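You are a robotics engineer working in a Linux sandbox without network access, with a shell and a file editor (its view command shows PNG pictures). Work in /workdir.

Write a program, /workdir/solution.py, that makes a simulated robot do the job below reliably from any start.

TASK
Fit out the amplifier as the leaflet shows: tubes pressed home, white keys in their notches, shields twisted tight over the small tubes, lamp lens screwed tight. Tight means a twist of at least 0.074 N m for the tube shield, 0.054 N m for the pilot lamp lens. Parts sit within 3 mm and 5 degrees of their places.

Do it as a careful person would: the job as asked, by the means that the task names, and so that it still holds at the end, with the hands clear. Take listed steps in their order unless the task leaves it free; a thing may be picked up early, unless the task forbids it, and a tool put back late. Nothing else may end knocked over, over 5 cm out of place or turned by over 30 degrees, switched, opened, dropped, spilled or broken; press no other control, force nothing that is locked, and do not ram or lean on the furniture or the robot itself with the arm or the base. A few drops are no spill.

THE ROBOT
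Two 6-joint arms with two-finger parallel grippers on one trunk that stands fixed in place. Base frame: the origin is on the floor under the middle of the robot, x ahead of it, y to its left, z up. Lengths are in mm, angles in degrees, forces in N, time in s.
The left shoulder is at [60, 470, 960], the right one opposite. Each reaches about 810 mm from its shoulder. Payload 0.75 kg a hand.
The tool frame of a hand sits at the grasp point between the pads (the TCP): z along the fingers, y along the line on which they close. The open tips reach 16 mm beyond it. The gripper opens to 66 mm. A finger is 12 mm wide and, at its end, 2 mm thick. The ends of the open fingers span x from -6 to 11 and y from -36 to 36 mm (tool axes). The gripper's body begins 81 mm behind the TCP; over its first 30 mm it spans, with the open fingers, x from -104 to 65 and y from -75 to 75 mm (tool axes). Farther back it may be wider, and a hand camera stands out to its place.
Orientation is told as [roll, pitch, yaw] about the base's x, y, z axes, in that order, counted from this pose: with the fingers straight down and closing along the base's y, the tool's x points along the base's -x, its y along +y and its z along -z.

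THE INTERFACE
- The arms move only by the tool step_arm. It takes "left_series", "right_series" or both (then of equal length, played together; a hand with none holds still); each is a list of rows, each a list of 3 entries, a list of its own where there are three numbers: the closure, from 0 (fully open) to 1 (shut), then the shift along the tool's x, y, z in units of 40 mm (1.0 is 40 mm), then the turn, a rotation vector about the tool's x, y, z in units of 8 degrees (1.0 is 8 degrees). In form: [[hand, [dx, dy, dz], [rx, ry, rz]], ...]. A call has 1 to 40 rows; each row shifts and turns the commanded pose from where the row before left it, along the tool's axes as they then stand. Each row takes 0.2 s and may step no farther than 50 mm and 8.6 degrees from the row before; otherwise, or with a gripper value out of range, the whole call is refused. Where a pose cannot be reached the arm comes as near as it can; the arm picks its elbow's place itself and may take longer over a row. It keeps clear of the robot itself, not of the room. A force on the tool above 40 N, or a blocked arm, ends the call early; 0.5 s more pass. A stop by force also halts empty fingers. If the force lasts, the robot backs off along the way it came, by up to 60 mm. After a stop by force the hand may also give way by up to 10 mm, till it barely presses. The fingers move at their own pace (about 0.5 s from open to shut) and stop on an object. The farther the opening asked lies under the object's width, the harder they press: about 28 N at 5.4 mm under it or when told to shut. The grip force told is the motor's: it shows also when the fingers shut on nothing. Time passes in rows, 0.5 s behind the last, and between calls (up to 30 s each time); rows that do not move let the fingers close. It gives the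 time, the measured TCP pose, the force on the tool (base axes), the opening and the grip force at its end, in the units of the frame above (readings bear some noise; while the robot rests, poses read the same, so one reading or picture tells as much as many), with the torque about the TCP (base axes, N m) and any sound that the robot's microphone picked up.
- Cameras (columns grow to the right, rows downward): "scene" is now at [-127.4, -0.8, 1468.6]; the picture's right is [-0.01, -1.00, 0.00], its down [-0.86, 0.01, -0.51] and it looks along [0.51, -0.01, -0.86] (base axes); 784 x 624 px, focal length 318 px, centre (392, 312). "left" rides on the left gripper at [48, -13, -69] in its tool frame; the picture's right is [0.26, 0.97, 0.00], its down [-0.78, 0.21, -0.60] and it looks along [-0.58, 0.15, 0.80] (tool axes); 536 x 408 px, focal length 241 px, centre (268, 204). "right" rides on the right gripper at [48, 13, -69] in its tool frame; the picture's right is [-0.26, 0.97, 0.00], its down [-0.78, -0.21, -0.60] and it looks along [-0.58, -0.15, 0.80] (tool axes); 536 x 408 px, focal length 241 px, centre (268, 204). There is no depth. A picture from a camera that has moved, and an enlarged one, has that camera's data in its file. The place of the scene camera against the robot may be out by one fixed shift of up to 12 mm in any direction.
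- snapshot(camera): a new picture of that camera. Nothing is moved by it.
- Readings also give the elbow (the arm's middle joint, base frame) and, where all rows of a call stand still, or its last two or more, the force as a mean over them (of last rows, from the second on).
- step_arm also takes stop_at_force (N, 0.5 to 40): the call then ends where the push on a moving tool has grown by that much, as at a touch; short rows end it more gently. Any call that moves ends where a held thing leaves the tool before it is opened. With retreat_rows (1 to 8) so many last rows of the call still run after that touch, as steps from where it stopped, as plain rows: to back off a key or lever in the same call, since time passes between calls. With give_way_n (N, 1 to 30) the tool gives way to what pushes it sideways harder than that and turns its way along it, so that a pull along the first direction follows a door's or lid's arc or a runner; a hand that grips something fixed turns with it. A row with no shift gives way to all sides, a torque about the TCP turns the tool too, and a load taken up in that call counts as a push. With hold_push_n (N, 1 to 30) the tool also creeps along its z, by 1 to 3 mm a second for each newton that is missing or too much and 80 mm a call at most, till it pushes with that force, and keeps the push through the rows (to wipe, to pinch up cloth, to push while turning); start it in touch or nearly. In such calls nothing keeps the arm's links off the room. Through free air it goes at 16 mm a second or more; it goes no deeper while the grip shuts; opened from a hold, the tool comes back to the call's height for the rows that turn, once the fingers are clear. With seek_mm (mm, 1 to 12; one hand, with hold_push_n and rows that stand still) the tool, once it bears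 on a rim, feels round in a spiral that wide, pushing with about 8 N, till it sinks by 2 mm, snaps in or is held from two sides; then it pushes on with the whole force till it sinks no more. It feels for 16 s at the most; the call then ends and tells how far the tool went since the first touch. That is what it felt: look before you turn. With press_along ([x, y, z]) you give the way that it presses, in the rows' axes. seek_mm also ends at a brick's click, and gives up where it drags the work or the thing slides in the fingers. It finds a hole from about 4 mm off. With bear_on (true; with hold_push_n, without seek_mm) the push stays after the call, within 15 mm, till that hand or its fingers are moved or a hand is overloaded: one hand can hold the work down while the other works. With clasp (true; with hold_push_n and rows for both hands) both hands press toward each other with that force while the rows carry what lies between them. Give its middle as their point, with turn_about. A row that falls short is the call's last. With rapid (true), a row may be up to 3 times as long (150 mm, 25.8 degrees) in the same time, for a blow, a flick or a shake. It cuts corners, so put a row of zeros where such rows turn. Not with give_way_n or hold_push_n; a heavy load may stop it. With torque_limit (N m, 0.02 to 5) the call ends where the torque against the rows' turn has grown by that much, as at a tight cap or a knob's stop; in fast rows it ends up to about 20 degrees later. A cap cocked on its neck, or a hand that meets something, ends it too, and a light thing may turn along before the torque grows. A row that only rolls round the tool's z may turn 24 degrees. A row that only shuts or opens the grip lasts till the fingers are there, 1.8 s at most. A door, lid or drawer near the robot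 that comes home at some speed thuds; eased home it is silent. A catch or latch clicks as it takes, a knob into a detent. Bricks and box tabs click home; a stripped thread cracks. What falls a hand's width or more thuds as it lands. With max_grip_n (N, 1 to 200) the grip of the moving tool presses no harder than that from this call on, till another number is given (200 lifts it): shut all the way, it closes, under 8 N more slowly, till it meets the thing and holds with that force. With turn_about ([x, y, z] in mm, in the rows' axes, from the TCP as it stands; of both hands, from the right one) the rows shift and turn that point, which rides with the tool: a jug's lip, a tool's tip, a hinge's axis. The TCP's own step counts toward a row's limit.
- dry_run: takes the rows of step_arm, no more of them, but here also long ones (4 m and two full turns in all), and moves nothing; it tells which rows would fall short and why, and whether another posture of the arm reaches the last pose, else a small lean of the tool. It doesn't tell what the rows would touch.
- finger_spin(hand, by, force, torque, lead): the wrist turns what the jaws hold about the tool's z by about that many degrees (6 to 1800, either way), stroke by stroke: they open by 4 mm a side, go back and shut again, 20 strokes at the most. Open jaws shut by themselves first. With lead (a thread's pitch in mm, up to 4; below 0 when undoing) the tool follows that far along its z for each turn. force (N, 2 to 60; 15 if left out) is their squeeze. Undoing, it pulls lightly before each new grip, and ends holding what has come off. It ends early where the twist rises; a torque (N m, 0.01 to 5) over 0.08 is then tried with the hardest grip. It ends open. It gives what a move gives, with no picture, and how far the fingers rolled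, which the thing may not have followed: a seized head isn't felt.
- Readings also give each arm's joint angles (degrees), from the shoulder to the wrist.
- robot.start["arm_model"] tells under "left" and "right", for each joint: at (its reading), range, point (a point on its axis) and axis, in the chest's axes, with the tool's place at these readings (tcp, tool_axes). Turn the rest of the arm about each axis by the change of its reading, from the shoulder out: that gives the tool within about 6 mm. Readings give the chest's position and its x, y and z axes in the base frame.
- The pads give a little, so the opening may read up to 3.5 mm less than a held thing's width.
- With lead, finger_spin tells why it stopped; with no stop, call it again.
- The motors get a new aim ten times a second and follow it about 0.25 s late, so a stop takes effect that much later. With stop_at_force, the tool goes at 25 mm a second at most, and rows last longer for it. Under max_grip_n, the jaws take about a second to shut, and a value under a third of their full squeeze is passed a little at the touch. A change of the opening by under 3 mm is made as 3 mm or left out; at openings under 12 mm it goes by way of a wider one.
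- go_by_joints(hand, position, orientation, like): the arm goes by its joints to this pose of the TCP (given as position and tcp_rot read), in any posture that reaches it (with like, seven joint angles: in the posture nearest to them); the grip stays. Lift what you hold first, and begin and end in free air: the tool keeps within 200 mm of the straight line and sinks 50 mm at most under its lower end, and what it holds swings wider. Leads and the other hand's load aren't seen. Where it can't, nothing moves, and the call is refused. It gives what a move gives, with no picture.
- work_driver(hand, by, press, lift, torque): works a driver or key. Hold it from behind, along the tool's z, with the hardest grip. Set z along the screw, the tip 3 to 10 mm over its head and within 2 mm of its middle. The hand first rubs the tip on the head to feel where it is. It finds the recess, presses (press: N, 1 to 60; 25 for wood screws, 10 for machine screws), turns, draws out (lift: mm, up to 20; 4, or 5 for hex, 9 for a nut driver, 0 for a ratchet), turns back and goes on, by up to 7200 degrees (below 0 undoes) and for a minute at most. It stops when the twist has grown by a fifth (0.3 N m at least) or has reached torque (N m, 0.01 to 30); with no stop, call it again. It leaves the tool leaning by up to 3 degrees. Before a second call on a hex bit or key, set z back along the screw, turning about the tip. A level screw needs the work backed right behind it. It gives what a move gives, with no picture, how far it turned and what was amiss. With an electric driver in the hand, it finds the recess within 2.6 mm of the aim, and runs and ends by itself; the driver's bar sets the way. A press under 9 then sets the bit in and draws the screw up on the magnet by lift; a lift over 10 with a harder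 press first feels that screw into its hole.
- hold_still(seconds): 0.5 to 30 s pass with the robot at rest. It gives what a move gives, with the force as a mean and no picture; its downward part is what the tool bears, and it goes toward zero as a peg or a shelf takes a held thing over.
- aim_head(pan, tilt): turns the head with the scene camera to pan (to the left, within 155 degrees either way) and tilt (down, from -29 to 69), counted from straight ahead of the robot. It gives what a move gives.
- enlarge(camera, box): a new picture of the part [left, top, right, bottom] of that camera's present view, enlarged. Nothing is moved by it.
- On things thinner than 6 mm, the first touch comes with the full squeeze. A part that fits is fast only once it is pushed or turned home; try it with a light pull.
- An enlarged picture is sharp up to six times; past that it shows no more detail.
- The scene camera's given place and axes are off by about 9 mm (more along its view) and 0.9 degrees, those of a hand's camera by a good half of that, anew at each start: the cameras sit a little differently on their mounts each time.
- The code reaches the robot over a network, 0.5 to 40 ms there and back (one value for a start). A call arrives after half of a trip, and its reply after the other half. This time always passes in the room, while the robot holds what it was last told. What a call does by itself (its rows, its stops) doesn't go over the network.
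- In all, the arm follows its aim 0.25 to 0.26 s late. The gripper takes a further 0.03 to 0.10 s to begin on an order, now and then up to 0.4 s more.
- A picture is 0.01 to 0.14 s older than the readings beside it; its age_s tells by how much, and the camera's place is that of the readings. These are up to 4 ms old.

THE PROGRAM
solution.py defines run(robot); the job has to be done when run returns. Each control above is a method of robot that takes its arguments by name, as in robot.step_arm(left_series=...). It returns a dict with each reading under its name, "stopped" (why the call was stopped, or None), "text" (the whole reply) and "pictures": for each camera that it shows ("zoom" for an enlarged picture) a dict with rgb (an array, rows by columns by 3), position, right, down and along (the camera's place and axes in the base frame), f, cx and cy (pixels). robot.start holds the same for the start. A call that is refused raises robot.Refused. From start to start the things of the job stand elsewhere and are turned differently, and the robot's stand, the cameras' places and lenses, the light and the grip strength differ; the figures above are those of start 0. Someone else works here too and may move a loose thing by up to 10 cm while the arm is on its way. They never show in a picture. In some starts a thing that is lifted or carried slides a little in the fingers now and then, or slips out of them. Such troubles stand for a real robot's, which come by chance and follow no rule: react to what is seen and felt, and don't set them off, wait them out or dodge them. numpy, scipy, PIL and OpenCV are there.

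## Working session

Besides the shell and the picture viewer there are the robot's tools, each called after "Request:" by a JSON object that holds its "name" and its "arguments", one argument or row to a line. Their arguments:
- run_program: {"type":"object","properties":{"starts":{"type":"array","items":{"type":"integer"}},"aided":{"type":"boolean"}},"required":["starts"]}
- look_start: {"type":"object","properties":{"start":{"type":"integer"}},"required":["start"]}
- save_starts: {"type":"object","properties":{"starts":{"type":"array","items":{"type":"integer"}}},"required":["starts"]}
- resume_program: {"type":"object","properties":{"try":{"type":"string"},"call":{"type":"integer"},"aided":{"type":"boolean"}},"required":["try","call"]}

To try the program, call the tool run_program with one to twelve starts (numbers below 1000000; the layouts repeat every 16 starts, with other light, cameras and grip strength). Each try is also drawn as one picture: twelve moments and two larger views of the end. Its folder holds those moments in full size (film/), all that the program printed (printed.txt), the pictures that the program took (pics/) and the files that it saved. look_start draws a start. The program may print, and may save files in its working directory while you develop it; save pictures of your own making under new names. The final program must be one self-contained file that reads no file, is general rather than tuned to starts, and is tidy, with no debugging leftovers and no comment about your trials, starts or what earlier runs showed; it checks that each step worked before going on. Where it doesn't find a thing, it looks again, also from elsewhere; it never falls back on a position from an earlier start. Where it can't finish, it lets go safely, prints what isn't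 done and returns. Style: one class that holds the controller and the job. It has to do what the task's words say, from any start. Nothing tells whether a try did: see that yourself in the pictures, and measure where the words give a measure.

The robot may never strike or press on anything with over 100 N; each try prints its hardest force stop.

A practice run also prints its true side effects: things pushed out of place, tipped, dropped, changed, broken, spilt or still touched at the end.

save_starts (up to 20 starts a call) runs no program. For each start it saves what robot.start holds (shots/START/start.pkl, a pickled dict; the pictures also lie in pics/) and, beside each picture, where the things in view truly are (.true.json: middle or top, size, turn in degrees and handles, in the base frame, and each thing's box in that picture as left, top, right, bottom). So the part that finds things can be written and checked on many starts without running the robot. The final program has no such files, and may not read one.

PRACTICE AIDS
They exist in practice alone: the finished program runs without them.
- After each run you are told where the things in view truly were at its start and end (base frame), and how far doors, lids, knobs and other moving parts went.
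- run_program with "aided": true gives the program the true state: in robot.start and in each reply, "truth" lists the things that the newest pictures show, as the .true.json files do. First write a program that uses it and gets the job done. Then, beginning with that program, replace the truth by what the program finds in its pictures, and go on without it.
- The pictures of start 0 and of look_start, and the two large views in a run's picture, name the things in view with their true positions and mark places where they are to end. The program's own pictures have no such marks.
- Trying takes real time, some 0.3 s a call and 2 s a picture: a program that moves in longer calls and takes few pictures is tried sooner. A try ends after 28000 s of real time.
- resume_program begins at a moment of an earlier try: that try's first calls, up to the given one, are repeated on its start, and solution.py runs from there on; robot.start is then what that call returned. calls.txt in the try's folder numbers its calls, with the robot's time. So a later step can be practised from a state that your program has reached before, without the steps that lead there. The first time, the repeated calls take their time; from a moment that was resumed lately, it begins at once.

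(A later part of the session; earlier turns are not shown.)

```bash
cd /workdir; sed -n 1,360p job.py
```

```text
from plan import *

# ---------------------------------------------------------------- the job

TUBES, COVERS = [POWER, RECTIFIER, SMALL], [SHIELD, LENS]
STEPS = ([(POWER, "left power tube", (*OCTAL[0], 11.8)), (POWER, "right power tube", (*OCTAL[1], 11.8)),
          (RECTIFIER, "rectifier tube", (*OCTAL[2], 11.8))]
         + [(SMALL, f"small tube {i + 1}", (*at, 9.2)) for i, at in enumerate(PREAMP)]
         + [(SHIELD, f"tube shield {i + 1}", (*at, 2.1)) for i, at in enumerate(PREAMP)]
         + [(LENS, "pilot lamp lens", (*PILOT, 3.75))])
TWIST = 0.14  # N m: about twice what the shields and the lens need
STILL = [0, 0, 0]


class Trouble(Exception):
    """A move did not work as planned."""


class Job:
    """Fits the tubes, the shields and the lamp lens to the amplifier."""

    def __init__(self, robot):
        self.robot, self.now = robot, dict(robot.start)
        self.arms = [self.new_arm(side) for side in SIDES]
        self.steps = [Bag(kind=kind, name=name, place=place, part=None, fast=False) for kind, name, place in STEPS]
        self.amplifier, self.scene_error, self.variety = None, None, 0
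        self.slabs, self.loose, self.hints, self.blanks, self.lost = [], [], [], [], []

    @staticmethod
    def new_arm(side):
        s = SIDES[side]
        camera = camera_pose([48, -13 * s, -69], [0.26 * s, 0.97, 0], [-0.78, 0.21 * s, -0.6], [-0.58, 0.15 * s, 0.8])
        return Bag(side=side, mount=inv(FINGERS_IN_TOOL) @ camera, optics=None, error=np.zeros(18), doubt=np.diag(ERROR_SIZES),
                   drift=np.eye(4), leads=np.zeros((2, 6)), sights=[], aim=None, closure=0.0, parked=False, part=None, grasp=None)

    # ------------------------------------------------------------ readings

    def call(self, name, **arguments):
        """Calls the robot; a snap or a pop tells that the tube nearest to a hand has gone home or come loose."""
        reply = getattr(self.robot, name)(**arguments)
        self.now.update(reply)
        for sound in re.findall("snap|pop", str(reply.get("heard"))) if self.amplifier else ():
            hands = np.array([self.hand(arm)[:2, 3] for arm in self.arms])
            step = min((s for s in self.steps if s.kind in TUBES), key=lambda s: np.linalg.norm(hands - self.seat(s)[:2, 3], axis=1).min())
            step.fast = sound == "snap"
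        return reply

    def tool(self, arm):
        read = Rotation.from_euler("xyz", self.now[arm.side + "_tcp_rot"], degrees=True).as_matrix()
        return pose(read @ TOOL_DOWN[:3, :3], self.now[arm.side + "_position"])

    def joints(self, arm):
        """The joint angles, made finer by the reading of the tool's pose."""
        q, weight = np.delete(self.now[arm.side + "_joint angles"], 2), np.repeat([1, 3], 3)
        J = jacobian(arm.side, q) * weight[:, None]
        return q + np.linalg.solve(J.T @ J + 9 * np.eye(6), J.T @ (gap(forward(arm.side, q), self.tool(arm)) * weight))

    def hand(self, arm):
        return arm.drift @ true_pose(arm.side, self.joints(arm), arm.error)

    def width(self, arm):
        return self.now[arm.side + "_width"]

    def held(self, arm):
        return self.hand(arm) @ inv(arm.grasp)

    def seat(self, step):
        return self.amplifier.T @ shift(*step.place)

    def fitted(self):
        return [step.part for step in self.steps if step.part]

    def things(self, but=None):
        return [t for t in [self.amplifier, *self.slabs, *self.loose, *self.fitted()] if t is not None and t is not but]

    def bulk(self, arm):
        """Points on the hand and on what it holds."""
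        load = [apply(inv(arm.grasp), piece) for piece in arm.part.kind.pieces] if arm.part else []
        return np.vstack([hand_points(self.width(arm)), *load])

    def solids(self, but=None):
        return [solid for t in self.things(but) for solid in placed(t.T, t.kind.solids)]

    # ------------------------------------------------------------ motion

    def swing(self, arm, goal):
        """Goes straight by the joints, in pieces that the robot accepts."""
        start = self.joints(arm)
        for q in np.linspace(start, goal, int(np.abs(goal - start).max() / 55) + 2)[1:]:
            q = q + play(arm.side, q)[0]
            T = forward(arm.side, q)
            angles = Rotation.from_matrix((T @ TOOL_DOWN)[:3, :3]).as_euler("xyz", degrees=True)
            reply = self.call("go_by_joints", hand=arm.side, position=T[:3, 3].tolist(), orientation=angles.tolist(),
                              like=np.insert(q, 2, 0).tolist())
            arm.aim, arm.drift, arm.parked = T, np.eye(4), False
            if reply["stopped"]:
                arm.aim = self.tool(arm)
            self.check_hold(arm)
            if reply["stopped"]:
                raise Trouble("the arm was stopped on its way")

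    def go(self, arm, goal):
        """Takes the arm to the joint angles, clear of all that is known."""
        maps = terrain(self.things(arm.part))
        for attempt in range(3):
            ways = plan_way(arm, maps, self.bulk(arm), self.joints(arm), goal)
            try:
                for corner in ways[attempt]:
                    self.swing(arm, corner)
                self.call("hold_still", seconds=0.5)
                return
            except (IndexError, self.robot.Refused):
                continue
        raise Trouble("no free way for the arm")

    def park(self, arm):
        if not arm.parked:
            self.go(arm, inverse(arm.side, pointing([300, 720 * SIDES[arm.side], 1020], 0, 0)))
            arm.parked = True

    def travel(self, arm, goal):
        self.park(next(other for other in self.arms if other is not arm))
        self.go(arm, goal)

    def send(self, arm, aims, **options):
        """Steps the commanded pose through the joint angles; tells whether the robot stopped the move."""
        rows, lead = [], gap(self.tool(arm), arm.aim)
        for T in forward(arm.side, np.array(aims)):
            step = gap(arm.aim, T)
            n = int(max(np.linalg.norm(step[:3]) / 48, np.linalg.norm(step[3:]) / 8.3)) + 1
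            for i in range(n):
                R = moved(arm.aim, step * i / n)[:3, :3]
                rows.append([arm.closure, (step[:3] @ R / n / 40).tolist(), (step[3:] @ R / n / 8).tolist()])
            arm.aim = T
        for first in range(0, len(rows), 40):
            stopped = self.call("step_arm", **{arm.side + "_series": rows[first:first + 40]}, **options)["stopped"]
            if stopped:
                arm.aim = moved(self.tool(arm), lead)
                break
        self.check_hold(arm)
        return stopped

    def follow(self, arm, poses, push=0, free=True, **options):
        """Leads the hand through the poses, allowing for weight and friction; with push (N) it ends pressing down.

        What a joint falls short by in free air is added to its lead for the next move in that direction."""
        q, aims = self.joints(arm), []
        for T in poses:
            target = true_joints(arm.side, inv(arm.drift) @ T, arm.error)
            sag, friction = play(arm.side, target)
            rest = target + sag - np.degrees(np.degrees(jacobian(arm.side, target)[2]) / 1000 * push / STIFFNESS)
            moving = np.clip(np.outer([1, -1], target - q) / 0.01, 0, 1)
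            aims.append(rest + np.sum(moving * (np.outer([1, -1], friction) + arm.leads), 0))
            q = target
        stopped = self.send(arm, aims + [aims[-1]] + [rest] * (not push), **options)
        if free and not (push or stopped):
            arm.leads = np.clip(arm.leads + (moving > 0.99) * (q - self.joints(arm)) * [0.5, 0.5, 0.25, 0, 0, 0], -0.5, 0.5)
        return stopped

    def glide(self, arm, goal, pace=20, **options):
        start = self.hand(arm)
        step = gap(start, goal)
        n = int(max(np.linalg.norm(step[:3]), 4 * np.linalg.norm(step[3:])) / pace) + 1
        return self.follow(arm, moved(start, np.outer(np.arange(1, n + 1) / n, step)), **options)

    def settle(self, arm, goal, within=0.8, point=None):
        """Glides to the pose until the readings put the point (in the hand's frame) that near, seen from above."""
        point = np.zeros(3) if point is None else point
        for _ in range(6):
            miss = apply(self.hand(arm), point) - apply(goal, point)
            if np.linalg.norm(miss * [1, 1, 0.5]) < within:
                break
            self.glide(arm, goal)

    def rise(self, arm, height=HOVER):
        self.glide(arm, raised(self.hand(arm), height), 15)

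    def hover(self, arm, T):
        """Brings the hand to rest over the pose, high enough to be clear of the things around."""
        heights = [h for h in (HOVER, 100, 135, 170) if h == HOVER or np.isfinite(reach_costs(arm, T, h))]
        kept = room(terrain(self.things(arm.part)), raised(T, np.array(heights) - 5), self.bulk(arm))
        self.travel(arm, true_joints(arm.side, raised(T, heights[np.argmax(kept)]), arm.error))

    def descend(self, arm, T):
        """Lowers the open fingers from just above to the pose, minding what they meet."""
        self.settle(arm, raised(T, 22), 1.0)
        for _ in range(2):
            self.glide(arm, T, 5, free=False, stop_at_force=22)
            if gap(T, self.hand(arm))[2] < 1.5:
                return
        if gap(T, self.hand(arm))[2] > 3.5:
            raise Trouble("the fingers met something on their way down")

    def seek(self, arm):
        """Feels round with the held part, pressing straight down, until it sinks."""
        lead = gap(self.tool(arm), arm.aim)
        self.call("step_arm", **{arm.side + "_series": [[arm.closure, STILL, STILL]] * 2}, hold_push_n=6, seek_mm=4,
                  press_along=(-UP @ self.tool(arm)[:3, :3]).tolist())
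        arm.aim = moved(self.tool(arm), lead)
        self.check_hold(arm)

    def set_fingers(self, arm, width, force=200):
        arm.closure = float(np.clip(1 - width / 66, 0, 1))
        self.call("step_arm", **{arm.side + "_series": [[arm.closure, STILL, STILL]] * 2}, max_grip_n=force)

    def release(self, arm, slack):
        """Opens the fingers and leaves the part where the hand has it."""
        part, arm.part = arm.part, None
        part.T = self.held(arm)
        self.set_fingers(arm, opening(part.kind, slack))

    def check_hold(self, arm):
        if arm.part and (self.width(arm) < opening(arm.part.kind, -6) or "left the tool" in str(self.now["stopped"])):
            part, arm.part = arm.part, None
            part.T = self.held(arm)
            self.forget(part)
            raise Trouble(f"the {part.kind.name} slipped out of the fingers")

    # ------------------------------------------------------------ looking

    def picture(self, arm, at=None, zoom=1):
        """A picture from the hand's camera, enlarged round a point if one is given."""
        if at is None:
            picture = self.call("snapshot", camera=arm.side)["pictures"][arm.side]
            arm.optics = picture["f"], np.array([picture["cx"], picture["cy"]]), np.array(np.shape(picture["rgb"])[1::-1])
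            return picture
        f, centre, size = arm.optics
        half = size / zoom / 2
        uv = np.clip(pixels(Bag(eye=self.hand(arm) @ arm.mount, f=f, centre=centre), at), half, size - half)
        box = np.r_[np.maximum(uv - half, 0), np.minimum(uv + half, size)]
        return self.call("enlarge", camera=arm.side, box=box.tolist())["pictures"]["zoom"]

    def look(self, arm, at=None, zoom=1, but=None):
        """A view in which the fingers and all known things but one are marked as hiding what is behind them."""
        T = self.hand(arm)
        return make_view(self.picture(arm, at, zoom), T @ arm.mount, placed(T, finger_solids(self.width(arm))) + self.solids(but))

    def learn(self, arm, view, q):
        """Fits the amplifier in a view taken at the joint angles, and from that the arm's errors."""
        T = true_pose(arm.side, q, arm.error)
        J = np.array([gap(T, true_pose(arm.side, q, arm.error + 0.01 * e)) for e in arm.doubt.T]).T / 0.01
        spread = np.linalg.cholesky(J @ J.T + np.diag([1, 1, 1, 0.3, 0.3, 0.3]) ** 2)
        view.eye = T @ arm.mount
        found = fit([view], AMPLIFIER, self.amplifier.T, spread, T[:3, 3])
        if found.match < 0.4 or found.count < 120:
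            return None
        seen = self.amplifier.T @ inv(found.T) @ T
        arm.sights.append((q, seen))
        Q, S = map(np.array, zip(*arm.sights))
        solved = least_squares(lambda e: np.r_[(gap(true_pose(arm.side, Q, e), S) / np.repeat([0.4, 0.15], 3)).ravel(),
                                               e / ERROR_SIZES], arm.error)
        arm.error, arm.doubt = solved.x, np.linalg.cholesky(np.linalg.inv(solved.jac.T @ solved.jac))
        return seen

    def calibrate(self, arm):
        """Learns where the camera sits on the hand, and how the arm departs from its readings, from views of the amplifier."""
        target = apply(self.amplifier.T, [-20, 30 * SIDES[arm.side], 0])
        outward = unit((target - shoulder(arm.side)) * [1, 1, 0])
        shots = []
        self.set_fingers(arm, 66)
        for swivel, tilt, roll, height in ((0, 15, 0, 150), (-20, 30, 90, 150), (35, 45, 180, 140), (-35, 45, 180, 140), (-50, 55, 180, 170)):
            places = target + height * UP - np.outer(np.arange(0, 300, 20), outward)
            q = true_joints(arm.side, pointing(places, heading(outward) + swivel * SIDES[arm.side], tilt, roll), arm.error)
            self.travel(arm, q[np.isfinite(strain(q)) & (q[:, 2] > 35)][0])
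            shots.append((make_view(self.picture(arm), arm.mount), self.joints(arm)))
        fingers = fit([view for view, _ in shots], finger_model(66), np.eye(4), np.diag([4, 4, 4, 0.4, 0.4, 0.4]), arm.mount[:3, 3])
        arm.mount = inv(fingers.T) @ arm.mount
        for view, q in shots + shots:
            if not any(q is known for known, _ in arm.sights):
                view.blocked = placed(true_pose(arm.side, q, arm.error), finger_solids(66))
                self.learn(arm, view, q)
        if len(arm.sights) < 4:
            raise Trouble(f"the {arm.side} hand's camera does not see the amplifier well")

    def move_amplifier(self, T):
        for part in self.fitted():
            part.T = T @ inv(self.amplifier.T) @ part.T
        self.amplifier.T = T

    def take_bearings(self, arm, view):
        """Corrects the hand's pose and the view by the amplifier, where enough of it shows; follows it if it has slid."""
        q, T = self.joints(arm), self.amplifier.T
        view.eye = true_pose(arm.side, q, arm.error) @ arm.mount
        found = fit([view], AMPLIFIER, T, steps(T, (5, 5, 0), 0, 1.2), rounds=3)
        if found.count > 150 and found.match < 0.2:
            raise Trouble("the amplifier is no longer where it was")
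        if found.count > 150 and found.match > 0.45 and np.linalg.norm(gap(T, found.T)[:2]) > 4:
            self.move_amplifier(found.T)
        seen = self.learn(arm, view, q)
        if seen is not None:
            arm.drift = seen @ inv(true_pose(arm.side, q, arm.error))
        view.eye = self.hand(arm) @ arm.mount

    def survey(self):
        """An enlarged view of the table from the head, with both arms out of the way; finds the large things in it."""
        for arm in self.arms:
            self.park(arm)
        first = self.amplifier is None
        if first:
            self.call("aim_head", pan=0, tilt=49)
        whole = self.call("snapshot", camera="scene")["pictures"]["scene"]
        size, u, v = np.array(np.shape(whole["rgb"])[1::-1]) // 5, int(whole["cx"]), int(whole["cy"])
        corners = [(u + i * size[0], v - size[1] // 2 + 3) for i in (-2, -1, 0, 1)]
        picture = mosaic([self.call("enlarge", camera="scene", box=np.r_[c, c + size].tolist())["pictures"]["zoom"] for c in corners])
        view = make_view(picture, camera_pose(**picture) if first else self.scene_error @ camera_pose(**picture))
        T = find_amplifier(view, first)
        if T is None:
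            raise Trouble("the amplifier is not in sight")
        if first:
            self.amplifier, self.scene_error = Bag(kind=AMPLIFIER, T=T), view.eye @ inv(camera_pose(**picture))
        elif np.linalg.norm(gap(self.amplifier.T, T) * [1, 1, 1, 2, 2, 2]) > 4:
            self.move_amplifier(T)
        view.blocked = placed(self.amplifier.T, AMPLIFIER.solids)
        self.slabs = [Bag(kind=kind, T=find_slab(view, kind).T) for kind in (HOLDER, BOARD)]
        view.blocked = self.solids()
        return view

    def close_view(self, target, earlier=(), but=None, zoom=1.8, distance=110):
        """The nearer arm that can look at the target from a new side, and its view."""
        maps, eyes = terrain(self.things()), [view.eye[:3, 3] for view in earlier]
        for arm in sorted(self.arms, key=lambda arm: np.linalg.norm(target - shoulder(arm.side))):
            q = plan_view(arm, maps, target, self.solids(but), self.joints(arm), eyes, distance)
            if q is not None:
                self.set_fingers(arm, 66)
                self.travel(arm, q)
                return arm, self.look(arm, target, zoom, but)
        raise Trouble("a place is out of the cameras' reach")

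    def floor(self, place):
        on_deck = (np.abs(apply(inv(self.amplifier.T), place)[:2]) < (80, 160)).all()
        return TABLE + DECK * on_deck

    def inspect(self, place, kinds):
        """Looks closely at a place from two or more sides; adds the part that is there, if it is one of the kinds."""
        views = []
        for _ in range(2):
            views.append(self.close_view(place, views)[1])
        part = identify(views, kinds, place, self.slabs, self.floor(place))
        if part is None or part.match < 0.3:
            self.blanks.append(place)
            return
        part.key_seen, part.turned = False, 0
        while part.kind.keyed and upright(part.T) and not part.key_seen and len(views) < 5:
            part.T, support = find_key(views, part.T)
            part.key_seen = support > 10
            if not part.key_seen:
                self.loose.append(part)
                try:
                    views.append(self.close_view(apply(part.T, 12 * UP), views, part)[1])
                finally:
                    self.loose.remove(part)
        self.loose.append(part)

    def missing(self, kinds):
        have = [part.kind for part in self.loose + self.fitted()] + self.lost
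        wanted = [step.kind for step in self.steps]
        return [kind for kind in kinds for _ in range(wanted.count(kind) - have.count(kind))]

    def forget(self, part):
        """Gives up the part's known pose; the search for it begins there."""
```

```bash
cd /workdir; sed -n 360,710p job.py
```

```text
        """Gives up the part's known pose; the search for it begins there."""
        self.loose.remove(part)
        place = middle(part.kind, part.T)
        self.hints.append(np.r_[place[:2], min(place[2], self.floor(place) + 45)])

    def places_to_look(self, kinds):
        """Where missing parts may be: where they last were, then what the head sees, then what the hands see."""
        while self.hints:
            yield self.hints.pop()
        view = self.survey()
        table = grid(np.arange(240, self.amplifier.T[0, 3] + 110, 3), np.arange(-660, 660, 3))
        deck = apply(self.amplifier.T, grid(np.arange(-78, 80, 3), np.arange(-159, 160, 3), [0]))[:, :2]
        yield from promising_places(view, self.missing(kinds), table, self.slabs, TABLE)
        home = self.slabs[kinds is COVERS].T[:3, 3]
        targets = [*(home + grid((-70, 70), (-80, 80), [0])), *sorted(grid((320, 470, 620), range(-540, 541, 180), [TABLE]),
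                                                                     key=lambda target: np.linalg.norm(target - home))]
        for target in targets:
            floor = self.floor(target)
            view = self.close_view(np.r_[target[:2], floor], zoom=1, distance=130)[1]
            area = deck if floor > TABLE else table[np.abs(table - target[:2]).max(1) < 125]
            yield from promising_places(view, self.missing(kinds), area, self.slabs, floor)[:2]

    def search(self, kinds):
        """Finds all loose parts of the kinds, or gives them up."""
        for place in self.places_to_look(kinds) if self.missing(kinds) else ():
            known = any(np.linalg.norm(place - middle(part.kind, part.T)) < 18 for part in self.loose)
            if not known and sum(np.linalg.norm(place - blank) < 15 for blank in self.blanks) < 2:
                self.inspect(place, self.missing(kinds))
            if not self.missing(kinds):
                break
        self.lost += self.missing(kinds)

    def follow_part(self, arm, part, spread):
        """Checks from the hand that the part is still there, and corrects its place."""
        centre = middle(part.kind, part.T)
        view = self.look(arm, centre, 1.5, part)
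        found = fit([view], part.kind, part.T, steps(part.T, (spread, spread, 0.5), 0.7), centre, (0, 1, 2, 3))
        if found.count > 60:
            if found.match < 0.2:
                self.forget(part)
                raise Trouble(f"the {part.kind.name} is no longer where it was")
            part.T = found.T

    def see_hold(self, arm, view):
        """Measures how the part sits in the fingers: about as before, unless it has clearly slid."""
        H, part, T = self.hand(arm), arm.part, self.held(arm)
        fits = []
        for size in (0.45, 4, 4):
            spread = np.zeros((6, 5))
            spread[:3, :3], spread[3:, 3], spread[3:, 4] = H[:3, :3] * [size, 0.4, size], H[:3, 1] * size, np.cross(H[:3, 1], T[:3, 2])
            fits.append(fit([view], part.kind, T, spread, H[:3, 3]).T)
        merits = [merit(view, part.kind, P) for P in fits]
        T = fits[np.argmax([max(merits[0] + 10, 1.3 * merits[0]), *merits[1:]])]
        if part.key_seen:
            key = fit([view], KEY, T, steps(T, 0.2, 0, 3), levels=(1, 2, 3, 3), samples=48)
            T = key.T if key.match > 0.3 and key.count > 15 else T
        arm.grasp = inv(T) @ H

    def align(self, arm, target):
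        """Measures the part in the hand, and the hand over the amplifier, in one picture."""
        view = self.look(arm, target, 1.2, arm.part)
        view.blocked = placed(self.hand(arm), finger_solids(self.width(arm)))
        self.see_hold(arm, view)
        view.blocked += [solid for part in self.fitted() for solid in placed(part.T, part.kind.solids)]
        view.blocked += placed(self.held(arm), arm.part.kind.solids)
        self.take_bearings(arm, view)

    def height_on_seat(self, step):
        """Looks how far the step's part stands above its seat; gives it up if it is not there."""
        part = step.part
        arm, view = self.close_view(middle(part.kind, part.T), but=part, zoom=1.3)
        fingers = placed(self.hand(arm), finger_solids(66))
        view.blocked = fingers + [solid for other in self.fitted() for solid in placed(other.T, other.kind.solids)]
        self.take_bearings(arm, view)
        view.blocked = fingers + [solid for other in self.fitted() if other is not part and other.kind.top > 50 for solid in placed(other.T, other.kind.solids)]
        found = max((fit([view], part.kind, raised(part.T, z), steps(part.T, (0.5, 0.5, 2), 1)) for z in (0, 4, 8)), key=lambda f: f.score)
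        if found.match < 0.2:
            self.take_back(step)
            self.forget(part)
            raise Trouble(f"the {step.name} is not on its seat")
        return gap(part.T, found.T)[2]

    # ------------------------------------------------------------ handling

    def approach(self, arm, part, grasp, above):
        """Brings the hand over a loose part, watching it on the way; tells the hand's pose for that grasp."""
        self.hover(arm, part.T @ grasp)
        self.follow_part(arm, part, 3)
        self.glide(arm, raised(part.T @ grasp, above))
        self.follow_part(arm, part, 1.5)
        return part.T @ grasp

    def take(self, part, move):
        arm = move.arm
        self.set_fingers(arm, opening(part.kind, move.slack))
        self.descend(arm, self.approach(arm, part, move.grasp, 24))
        self.set_fingers(arm, 0)
        if not -6 < self.width(arm) - opening(part.kind, 0) < 4:
            self.blanks.append(middle(part.kind, part.T))
            self.forget(part)
            raise Trouble(f"the fingers missed the {part.kind.name}")
        grasp = inv(part.T) @ self.hand(arm)
        across = apply(inv(grasp), [0, 0, move.grasp[2, 3]])[1]
        arm.part, arm.grasp = part, grasp @ shift(0, across, 0)
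        self.rise(arm)

    def free_spot(self, part):
        """A place on the table before the amplifier, in reach of both arms, where a part can be set down."""
        spots = grid(min(self.amplifier.T[0, 3] - 190, 370) + np.array([0, -40]), (0, 60, -60))
        others = [middle(other.kind, other.T)[:2] for other in self.loose if other is not part]
        return max(spots, key=lambda spot: min([110, *(np.linalg.norm(spot - other) for other in others)]))

    def set_down(self, arm, goal):
        part = arm.part
        self.hover(arm, goal @ arm.grasp)
        self.see_hold(arm, self.look(arm, but=part))
        T = goal @ arm.grasp
        self.glide(arm, raised(T, 8))
        self.glide(arm, raised(T, -1.5), 3, free=False)
        self.release(arm, 14)
        self.forget(part)
        self.rise(arm)

    def drag(self, part, move):
        arm = move.arm
        self.set_fingers(arm, CRADLE * part.kind.radius)
        T = self.approach(arm, part, inv(part.T) @ move.start, 14)
        self.settle(arm, raised(T, 8), 1.0)
        self.follow(arm, raised(T, np.array([5, 2, 0, -1])), push=4)
        ways = np.linspace(0 * move.way, move.way, int(np.linalg.norm(move.way) / 4) + 2)[1:]
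        self.follow(arm, shift(*ways.T) @ self.hand(arm), push=6)
        part.T = shift(*move.way) @ part.T
        self.forget(part)
        self.rise(arm)

    def height(self, arm, step):
        return gap(self.seat(step), self.held(arm))[2]

    def press(self, arm, step):
        """Pushes the gripped tube harder and harder until it snaps home."""
        for push in (15, 22, 29):
            if not step.fast:
                self.follow(arm, [raised(self.hand(arm), -1)], push=push)
        self.glide(arm, self.hand(arm), free=False)

    def enter_tube(self, arm, step, T, attempt):
        """Lowers the pins into the socket; a key that lands beside its notch is turned to and fro."""
        self.glide(arm, T, 3, free=False)
        self.follow(arm, [raised(self.hand(arm), -1)], push=8)
        if attempt and not step.fast and self.height(arm, step) > step.kind.entry - 3.5:
            self.seek(arm)
        seat = self.seat(step)
        for angle in (3, 3, -9, -3, 15, -18) if step.kind.keyed else ():
            if not step.fast and 2.5 < self.height(arm, step) < 7.5:
                turns = seat @ turn(2, np.linspace(0, angle, abs(angle) // 2 + 2)[1:]) @ inv(seat)
                self.follow(arm, raised(turns @ self.hand(arm), -1), push=6)
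        if not step.fast and self.height(arm, step) > 3:
            return False
        self.press(arm, step)
        return True

    def enter_shield(self, arm, step, T, attempt):
        """Lowers the shield over its tube, and lets it fall the last bit."""
        self.glide(arm, raised(T, 11), 4, free=False, stop_at_force=20)
        return self.height(arm, step) < 17

    def enter_lens(self, arm, step, T, attempt):
        self.glide(arm, raised(T, 8), 3, free=False)
        self.seek(arm)
        return self.height(arm, step) < 5

    def jog(self, arm, T):
        """Nudges a shield from side to side between loose fingers, so that it drops over its socket."""
        self.set_fingers(arm, opening(SHIELD, 3.5))
        for side in (0, 3, -3, 3.5, -3.5, 0):
            self.glide(arm, raised(T, 4) @ shift(0, side, 0), 3, free=False)

    def insert(self, arm, step, goal):
        """Puts the held part on the step's seat; the goal is its pose in the amplifier's frame."""
        part, entry = arm.part, step.kind.entry
        enter = {SHIELD: self.enter_shield, LENS: self.enter_lens}.get(step.kind, self.enter_tube)

        def over(height):
            return raised(self.amplifier.T @ goal @ arm.grasp, height)

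        for attempt in range(3):
            self.hover(arm, over(max(entry - 40, 0)))
            self.align(arm, self.seat(step)[:3, 3])
            self.glide(arm, over(entry + 7))
            self.align(arm, self.seat(step)[:3, 3])
            self.settle(arm, over(entry + 3), 0.7, inv(arm.grasp)[:3, 3])
            if enter(arm, step, over(0), attempt):
                break
            self.rise(arm, 40)
        else:
            raise Trouble(f"the {step.name} does not go onto its seat")
        self.loose.remove(part)
        step.part, arm.part, part.T = part, None, self.amplifier.T @ goal
        if step.kind is SHIELD:
            self.jog(arm, over(0))
        self.set_fingers(arm, opening(step.kind, 9))
        self.rise(arm)

    def take_back(self, step):
        self.loose.append(step.part)
        step.part, step.fast = None, False

    def advance(self, step):
        """Makes the best next move toward getting a part onto the step's seat."""
        self.search(TUBES if step.kind in TUBES else COVERS)
        options = []
        for part in self.loose:
            if part.kind is step.kind:
                maps = terrain(self.things(part))
                options.append((plan_transfer(self.arms, maps, part, self.seat(step), self.free_spot(part), self.variety), part, maps))
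        if not options:
            raise Trouble(f"no {step.kind.name} is in sight")
        move, part, maps = min(options, key=lambda option: option[0].cost)
        if not upright(part.T) and move.first > 12:
            drag = plan_drag(self.arms, maps, part, self.variety)
            if drag.cost < move.first + 12:
                return self.drag(part, drag)
        if not np.isfinite(move.cost):
            raise Trouble(f"there is no way to grasp the {step.kind.name}")
        self.take(part, move)
        if move.final:
            self.insert(move.arm, step, inv(self.amplifier.T) @ move.goal)
        else:
            self.set_down(move.arm, move.goal)

    def surround(self, arm, kind, T):
        """Brings the open fingers round a part on its seat."""
        self.set_fingers(arm, opening(kind, 10))
        self.hover(arm, T)
        self.glide(arm, raised(T, 24))
        self.descend(arm, T)

    def tighten(self, step, arm, stroke):
        """Twists stroke by stroke until the torque ends one and then, with a fresh grip, holds up the next at once."""
        part, stops = step.part, 0
        for _ in range(int((step.kind.thread + 180) / (5 * len(stroke) - 10)) + 4):
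            self.set_fingers(arm, 0, 18)
            if abs(self.width(arm) - opening(step.kind, -1)) > 4:
                raise Trouble(f"the fingers missed the {step.name}")
            start = self.hand(arm)
            stopped = self.follow(arm, stroke[1:], free=False, torque_limit=TWIST)
            gained = -gap(start, self.hand(arm))[5]
            part.turned += gained
            stops = 0 if "torque" not in str(stopped) else stops + 1 if gained < 15 else 1
            self.set_fingers(arm, opening(step.kind, 10))
            if stops >= (2 if part.turned > 0.95 * step.kind.thread else 4):
                step.fast = True
                return
            if stopped:
                self.rise(arm)
                self.surround(arm, step.kind, stroke[0])
            else:
                self.follow(arm, stroke[::-1], free=False)
                self.settle(arm, stroke[0], 1.8)
        raise Trouble(f"the {step.name} does not get tight")

    def fasten(self, step):
        """Makes the part on the step's seat fast: a tube is pressed home, a shield or the lens twisted tight."""
        height = self.height_on_seat(step)
        if height > (5.5 if step.kind is LENS else 12 if step.kind is SHIELD else 3):
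            step.part.T = raised(step.part.T, height)
            self.take_back(step)
            raise Trouble(f"the {step.name} does not sit on its seat")
        move = plan_twist(self.arms, terrain(self.things(step.part)), step.part, self.variety)
        if not np.isfinite(move.cost):
            raise Trouble(f"there is no way to grasp the {step.name}")
        arm, stroke = move.arm, raised(move.stroke, 1.5 * (step.kind is LENS))
        self.surround(arm, step.kind, stroke[0])
        if step.kind in TUBES:
            self.set_fingers(arm, 0)
            self.press(arm, step)
        elif height > 4 and step.kind is SHIELD:
            self.jog(arm, stroke[0])
        else:
            self.tighten(step, arm, stroke)
        self.set_fingers(arm, opening(step.kind, 10))
        self.rise(arm)

    # ------------------------------------------------------------ the whole job

    def recover(self):
        """Frees the hands: a held part is set down on the table."""
        for arm in self.arms:
            if arm.aim is not None and not arm.parked:
                if not arm.part:
                    self.set_fingers(arm, self.width(arm) + 8)
                if self.hand(arm)[2, 3] < TABLE + 170:
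                    self.rise(arm)
                if arm.part:
                    self.set_down(arm, plan_rest(arm, terrain(self.things(arm.part)), self.free_spot(arm.part)))

    def attempt(self, move, *arguments):
        """Makes a move; after trouble it gets the robot ready for another one. Tells whether the move worked."""
        for worked in (True, False, False, False):
            try:
                move(*arguments) if worked else self.recover()
                return worked
            except (Trouble, self.robot.Refused) as trouble:
                print("Trouble:", trouble)
        return False

    def prepare(self):
        self.survey()
        for arm in self.arms:
            if len(arm.sights) < 4:
                self.calibrate(arm)

    def ready(self, step):
        """A step needs a part, and a shield waits for its tube."""
        if step.kind in self.lost and not step.part and all(part.kind is not step.kind for part in self.loose):
            return False
        return all(other.fast for other in self.steps if other.kind in TUBES and other is not step and other.place[:2] == step.place[:2])

    def work(self, step):
        setbacks = 0
        for moves in range(14):
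            if (step.part and step.fast) or not self.ready(step):
                break
            self.variety = 3 * setbacks + max(moves - 4, 0)
            if not self.attempt(self.fasten if step.part else self.advance, step):
                setbacks += 1
                self.attempt(self.survey)

    def review(self, step):
        if self.height_on_seat(step) > 2.5:
            step.fast = False

    def run(self):
        if any(self.attempt(self.prepare) for _ in range(3)):
            for _ in range(3):
                self.lost, self.blanks = [], []
                for step in self.steps:
                    self.work(step)
                for step in self.steps:
                    if step.part and step.kind is not SMALL:
                        self.attempt(self.review, step)
                if all(step.part and step.fast for step in self.steps):
                    break
        for arm in self.arms:
            self.attempt(self.park, arm)
        undone = [step.name for step in self.steps if not (step.part and step.fast)]
        print("Not done: " + ", ".join(undone) if undone else "The amplifier is fitted out.")


def run(robot):
    Job(robot).run()
```

```bash
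cd /workdir; cat hooks.py; cat lg.sh; cat solution.py; cat bench.py; cat tplan.py; ls runs | tail -20; ls shots | head -50
```

```text
"""Development harness: logging, pictures with overlays, state for resumes."""
import sys; sys.path.insert(0,'/workdir')
import pickle, time, os, io
import job, geo, parts, plan
from job import *
np.set_printoptions(precision=1,suppress=True,linewidth=220)
KINDS={k.name:k for k in (POWER,RECTIFIER,SMALL,SHIELD,LENS,HOLDER,BOARD,AMPLIFIER)}
class P(pickle.Pickler):
    def persistent_id(s,o): return o.name if isinstance(o,Bag) and KINDS.get(getattr(o,'name',None)) is o else None
class U(pickle.Unpickler):
    def persistent_load(s,n): return KINDS[n]
def dump(o,f):
    with open(f,'wb') as h: P(h).dump(o)
def load(f): return U(open(f,'rb')).load()
def overlay(v,model,T,im=None,col=(0,255,0)):
    if im is None: im=(255*(np.asarray(v.rgb)[...,::-1]/255.)**.75).astype(np.uint8).copy()
    for u in pixels(v,apply(T,visible_marks(v,model,T)[0][:,:3])): cv2.circle(im,(int(round(u[0])),int(round(u[1]))),1,col,-1)
    return im
def raw(v): return dict(rgb=np.asarray(v.rgb),f=v.f,cx=v.centre[0]+.5,cy=v.centre[1]+.5,eye=v.eye,blocked=v.blocked)
def cooked(d): return make_view(d,d['eye'],d['blocked'])
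class Dev(Job):
    n=0; k=0; verbose=1
    def say(s,*a): print(f'[{s.n}]',*a,flush=True)
    def call(s,name,**kw):
        try: r=super().call(name,**kw)
        except s.robot.Refused as e: s.say('REFUSED',name,str(e)[:200]); raise
        finally: s.n+=1
        if r.get('stopped'): s.say('  stop:',name,str(r['stopped'])[:110])
        if r.get('heard'): s.say('  heard:',r['heard'])
        return r
    def keep(s,tag=''):
        dump({k:v for k,v in vars(s).items() if k not in("robot","now","him") and not callable(v)},f'state_{s.n}.pkl'); s.say('STATE',tag)
    def restore(s,f): vars(s).update(load(f))
    def shot(s,tag,im): s.k+=1; cv2.imwrite(f'o{s.n:04d}_{tag}.jpg',im)
    def force(s,arm): return f"F{np.array(s.now[arm.side+'_wrist_force'])} M{s.now[arm.side+'_wrist_torque']} w{s.width(arm)} g{s.now[arm.side+'_gripper_force']}"
    def attempt(s,move,*a):
        s.keep(f'{move.__name__} {getattr(a[0],"name","") if a else ""} t={s.now["t"]:.0f} cpu={time.process_time():.0f}'); return super().attempt(move,*a)
    def recover(s): s.say('recover'); s.goal=None; super().recover()
    def survey(s):
        v=super().survey(); s.say('survey amp',s.amplifier.T[:2,3],round(heading(s.amplifier.T[:3,0]),1),[b.T[:2,3].round() for b in s.slabs]); s.shot('survey',np.asarray(v.rgb)[...,::-1]); return v
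    def move_amplifier(s,T): s.say('AMP MOVED',gap(s.amplifier.T,T)); super().move_amplifier(T)
    def height_on_seat(s,step):
        part=step.part; h=None
        try: h=super().height_on_seat(step); return h
        finally:
            f=max(FITS[-3:],key=lambda f:f.score); s.say('height',step.name,h and round(h,1),f'm{f.match:.2f}/{f.count:.0f}',s.truth(part.kind,f.T)); s.shot('height',overlay(f.views[0],part.kind,f.T))
    def tighten(s,step,arm,stroke):
        s.say('tighten',step.name,arm.side,5*len(stroke)-5,f'tilt{angle_between(stroke[0,:3,2],-UP):.0f}'); s.twisting=stroke[0]
        try: super().tighten(step,arm,stroke)
        finally: s.twisting=None; s.say('  turned',round(step.part.turned),step.fast)
    twisting=None
    def seek(s,arm): t=s.now['t']; super().seek(arm); s.say('  seek',round(s.now['t']-t),s.goal is not None and gap(s.goal,s.held(arm)))
    def learn(s,arm,view,q):
        T=true_pose(arm.side,q,arm.error); n=len(FITS); seen=super().learn(arm,view,q); f=FITS[n]
        if s.verbose>1 or seen is None or arm.part: s.say('  learn',arm.side,f'm{f.match:.2f} n{f.count:.0f}',None if seen is None else gap(T,seen))
        if arm.part: s.shot('align',overlay(view,AMPLIFIER,f.T,s.him,(255,255,0)))
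        return seen
    def see_hold(s,arm,view):
        G=arm.grasp; H=s.hand(arm); n=len(FITS); super().see_hold(arm,view)
        s.say('  hold',' '.join(f'{(f.match-.15)*f.count:.0f}' for f in FITS[n:]),gap(np.eye(4),G@inv(arm.grasp)),s.truth(arm.part.kind,H@inv(arm.grasp)))
        s.him=overlay(view,arm.part.kind,H@inv(arm.grasp)); dump((raw(view),arm.part.kind,H,G),f'hold_{s.n}.pkl')
        if arm.part.key_seen: overlay(view,KEY,H@inv(arm.grasp),s.him,(0,0,255))
        s.shot('hold',s.him)
    def follow_part(s,arm,part,spread):
        T=part.T; n=len(FITS)
        try: super().follow_part(arm,part,spread)
        finally:
            f=FITS[n]; s.say('  follow',f'm{f.match:.2f}/{f.count:.0f}',middle(part.kind,f.T)-middle(part.kind,T),s.truth(part.kind,f.T)); s.shot('follow',overlay(f.views[0],part.kind,f.T))
    def inspect(s,place,kinds):
        k=len(s.loose); super().inspect(place,kinds); views,found=LAST; part=s.loose[-1] if len(s.loose)>k else None
        dump(([raw(v) for v in views],kinds,place,s.slabs),f'inspect_{s.n}.pkl')
        s.say('inspect',place.round(),*((found.kind.name,f'm{found.match:.2f} {found.merit:.0f}',middle(found.kind,found.T),f'tilt{angle_between(found.T[:3,2],UP):.0f}') if found else ()),'' if part else 'REJECT',*(['key',round(heading(-part.T[:3,0])),part.key_seen] if part and part.kind.keyed and upright(part.T) else []),s.truth(part.kind,part.T) if part else '')
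        ims=[overlay(v,found.kind,found.T) if found else np.asarray(v.rgb)[...,::-1] for v in views]
        if part and part.key_seen: [overlay(v,KEY,part.T,im,(0,0,255)) for v,im in zip(views,ims)]
        s.shot('inspect',np.hstack([cv2.resize(im,(536,408)) for im in ims]))
    def take(s,part,m):
        s.say('take',part.kind.name,m.arm.side,f'cost {m.first:.0f}/{m.cost:.0f} beta{angle_between(m.grasp[:3,2],-UP):.0f} cam{"^" if m.grasp[2,0]>0 else "v"} slack{m.slack} ->', 'seat' if m.final else 'stand' if upright(m.goal) else 'lie')
        super().take(part,m); s.say('  took',s.force(m.arm),gap(m.grasp,m.arm.grasp))
    def drag(s,part,m):
        s.say('drag',part.kind.name,m.arm.side,f'cost {m.cost:.0f}',m.way,'from',middle(part.kind,part.T)); super().drag(part,m)
    def insert(s,arm,step,goal):
        s.goal=s.amplifier.T@goal; super().insert(arm,step,goal); s.goal=None
    goal=None
    def send(s,arm,aims,**kw): s.aims=aims; return super().send(arm,aims,**kw)
    def truth(s,kind,T):
        ts=[t for t in s.now.get('truth') or [] if kind.name.split()[0] in t['name'] and 'board' not in t['name']]; c=[t for t in s.now.get('truth') or [] if 'chassis' in t['name']]
        if c: s.M=s.amplifier.T@inv(shift(*c[0]['centre'][:2],TABLE+DECK)@turn(2,c[0]['yaw']+90)@shift(6,0,0)); s.dyaw=heading(s.M[:3,0])
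        if not ts or s.M is None: return ''
        t=min(ts,key=lambda t:np.linalg.norm(apply(s.M,t['centre'])-middle(kind,T)))
        return f"| true-est {apply(s.M,t['centre'])-middle(kind,T)} tilt {t['tilt']}/{angle_between(T[:3,2],UP):.0f}"+(f" key{wrapped(t['yaw']+90+s.dyaw-heading(T[:3,0])):.0f}" if kind.keyed and upright(T) else '')
    M=None
    def follow(s,arm,poses,push=0,**kw):
        q0=s.joints(arm); L=arm.leads.copy(); r=super().follow(arm,poses,push,**kw); q=s.joints(arm)
        tg=[true_joints(arm.side,inv(arm.drift)@T,arm.error) for T in poses[-2:]]
        with open('moves.pkl','ab') as h: pickle.dump(dict(n=s.n,side=arm.side,q0=q0,tg=tg,q=q,L=L,aims=s.aims,push=push,free=kw.get('free',True),stop=r,held=bool(arm.part),miss=gap(poses[-1],s.hand(arm)),F=s.now[arm.side+'_wrist_force'],M=s.now[arm.side+'_wrist_torque']),h)
        if s.goal is not None and arm.part and gap(s.goal,s.hand(arm)@inv(arm.grasp))[2]<20 and not kw.get('free',not push): s.verbose and s.say(f'   p{push}',gap(s.goal,s.hand(arm)@inv(arm.grasp)),s.force(arm))
        if s.twisting is not None and 'torque_limit' in kw: s.say('   stroke',gap(poses[0],true_pose(arm.side,q0,arm.error))[:3],round(gap(true_pose(arm.side,q0,arm.error),s.hand(arm))[5]),s.force(arm))
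        return r
FITS=[]; LAST=[None,None]
_fit=geo.fit
def fit(views,*a,**k):
    f=_fit(views,*a,**k); f.views=views; FITS.append(f)
    for g in FITS[-16:-9]: g.views=None
    return f
job.fit=fit
_identify=parts.identify
def identify(views,*a):
    r=_identify(views,*a); LAST[:]=views,r; return r
job.identify=identify
def moves(f):
    out=[]
    with open(f,'rb') as h:
        while True:
            try: out.append(pickle.load(h))
            except EOFError: return out
def brief(r): return ' / '.join(l for l in r['text'].split('\n') if not any(k in l for k in('left_','right_','chest','head pan','joint','truth')))[:500]
def true_of(j,kind,T):
    j.call('snapshot',camera='scene'); return j.truth(kind,T)
def resume(robot,f):
    j=Dev(robot); j.restore('/workdir/runs/'+f); return j
def end(): print('\n'*40)
#!/bin/bash
# usage: lg.sh run from to  (brief log) ; V=1 for all lines
f=runs/$1/printed.txt
if [ -z "$V" ]; then flt='STATE\|  follow\|  hold\|  learn\|  took\|\]    p\|  stroke\|survey amp\|recover\|torque grew\|heard: snap\|^$'; else flt='STATE\|^$\|torque grew'; fi
grep -v "$flt" $f | awk -v a=${2:-0} -v b=${3:-99999} '{ if (match($0,/^\[[0-9]+\]/)) n=substr($0,2,RLENGTH-2)+0; if (n>=a && n<=b) print }' | sed 's/| true-est/|/; s/  */ /g; s/\[ /[/g' | cut -c1-${W:-140}
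import sys; sys.path.insert(0,'/workdir')
from hooks import *
def run(robot):
    j=Dev(robot)
    try: j.run()
    finally: j.say('END t',j.now['t'],'cpu',time.process_time())
    end()
import sys; sys.path.insert(0,'/workdir')
from hooks import *
def tr(j,A,name='lens',pic=False):
    r=j.call('snapshot',camera=A.side)
    if pic: j.shot('t',np.asarray(r['pictures'][A.side]['rgb'])[...,::-1])
    return [(t['centre'],t['yaw'],t['tilt']) for t in r['truth'] if name in t['name']]
def off(j,A,goal): return gap(goal,j.hand(A)@inv(A.grasp))
def over(j,A,goal,e):
    j.swing(A,true_joints(A.side,raised(goal@A.grasp,30),A.error)); j.glide(A,raised(goal@A.grasp,18))
    j.settle(A,shift(*e,12)@goal@A.grasp,0.6,inv(A.grasp)[:3,3])
def free(j,A,goal):
    H=j.hand(A); W=lambda a,h: raised(goal@turn(2,a)@inv(goal)@H,h)
    j.follow(A,[W(a,0) for a in range(5,41,5)],push=-4); z=off(j,A,goal)[2]
    st=j.glide(A,raised(j.hand(A),14),3,free=False,stop_at_force=8); print('   free',round(z,1),round(off(j,A,goal)[2],1),st,tr(j,A))
    j.rise(A,15); j.align(A,goal)
from plan import *
import pickle, time, sys
np.set_printoptions(precision=0,suppress=True,linewidth=200)
K={k.name:k for k in (POWER,RECTIFIER,SMALL,SHIELD,LENS,HOLDER,BOARD)}
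def seats(A):
    return [(POWER,A@shift(*p,11.8)) for p in OCTAL[:2]]+[(RECTIFIER,A@shift(*OCTAL[2],11.8))]+[(SMALL,A@shift(*p,9.2)) for p in PREAMP]+[(SHIELD,A@shift(*p,2.1)) for p in PREAMP]+[(LENS,A@shift(*PILOT,3.75))]
def load(l):
    eye,A,sl=pickle.load(open(f'/workdir/tmp/base{l}.pkl','rb')); gt=pickle.load(open(f'/workdir/tmp/gt{l}.pkl','rb'))
    parts=[Bag(kind=K[n],T=T,key_seen=upright(T)) for n,T in gt]
    for p in parts:
        low=min(apply(p.T,q)[:,2].min() for q in p.kind.pieces)
        if low<TABLE: p.T=raised(p.T,TABLE-low)
    return A,[Bag(kind=AMPLIFIER,T=A)]+[Bag(kind=k,T=T) for k,T in zip((HOLDER,BOARD),sl)],parts
def do(l):
    A,fixed,parts=load(l); arms=[Bag(side=s,error=np.zeros(18)) for s in SIDES]; out=f'{l:2d} '; t0=time.time(); n=0
    for kind,seat in seats(A):
        cand=[p for p in parts if p.kind is kind]
        if not cand: continue
        spot=(min(A[0,3]-190,370),0)
        ms=[plan_transfer(arms,terrain(fixed+[q for q in parts if q is not p]),p,seat,spot) for p in cand]; n+=len(ms)
        i=int(np.argmin([m.cost for m in ms])); p,m=cand[i],ms[i]; out+=kind.name[:2]+('|' if upright(p.T) else '-')
        if m.first>12 and not upright(p.T):
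            t1=time.time(); d=plan_drag(arms,terrain(fixed+[q for q in parts if q is not p]),p); out+=f'[{m.first:.0f} D{d.cost:.0f}'
            if np.isfinite(d.cost):
                out+=f' {np.linalg.norm(d.way):.0f}mm a{abs(unit(d.way)@p.T[:3,2]):.1f} t{angle_between(d.start[:3,2],-UP):.0f} {time.time()-t1:.0f}s'
                p.T=shift(*d.way)@p.T; m=plan_transfer(arms,terrain(fixed+[q for q in parts if q is not p]),p,seat,spot)
            out+=']'
        for k in range(4):
            if not np.isfinite(m.cost): out+='XXX'; break
            b=angle_between(m.grasp[:3,2],-UP); up=m.grasp[2,0]>0
            out+=f"{m.arm.side[0]}{b:.0f}{'^' if up else 'v'}"+(f"({m.first:.0f},{m.cost:.0f})" if m.cost>22 or m.first>10 else '')+('' if m.final else 'S' if upright(m.goal) else 'L')
            p.T=m.goal; p.key_seen=upright(p.T)
            if m.final: break
            m=plan_transfer(arms,terrain(fixed+[q for q in parts if q is not p]),p,seat,spot); n+=1
        if kind in (SHIELD,LENS):
            p.T=seat; w=plan_twist(arms,terrain([f for f in fixed if np.linalg.norm(f.T[:2,3]-seat[:2,3])>1]),p); out+=f'~{w.arm.side[0]}{len(w.stroke)*5-5}/{angle_between(w.stroke[0][:3,2],-UP):.0f}' if np.isfinite(w.cost) else '~XXX'
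        parts.remove(p); p.T=seat; fixed.append(p); out+=' '
    return out+f' {(time.time()-t0)/n:.1f}s'
if __name__=='__main__':
    from multiprocessing import Pool
    cv2.setNumThreads(1)
    with Pool(2) as P: print('\n'.join(P.map(do,[int(a) for a in sys.argv[1:]] or [l for l in range(16) if l!=14],1)))
020_start28
021_start28
022_start28
023_start25
024_start25
025_start25
026_start25
027_start25
028_start25
029_start25
030_start25
031_start25
032_start25
033_start25
034_start25
035_start25
036_start17
036_start18
036_start20
036_start25
0
1
10
11
12
13
14
15
2
3
4
5
6
7
8
9
```

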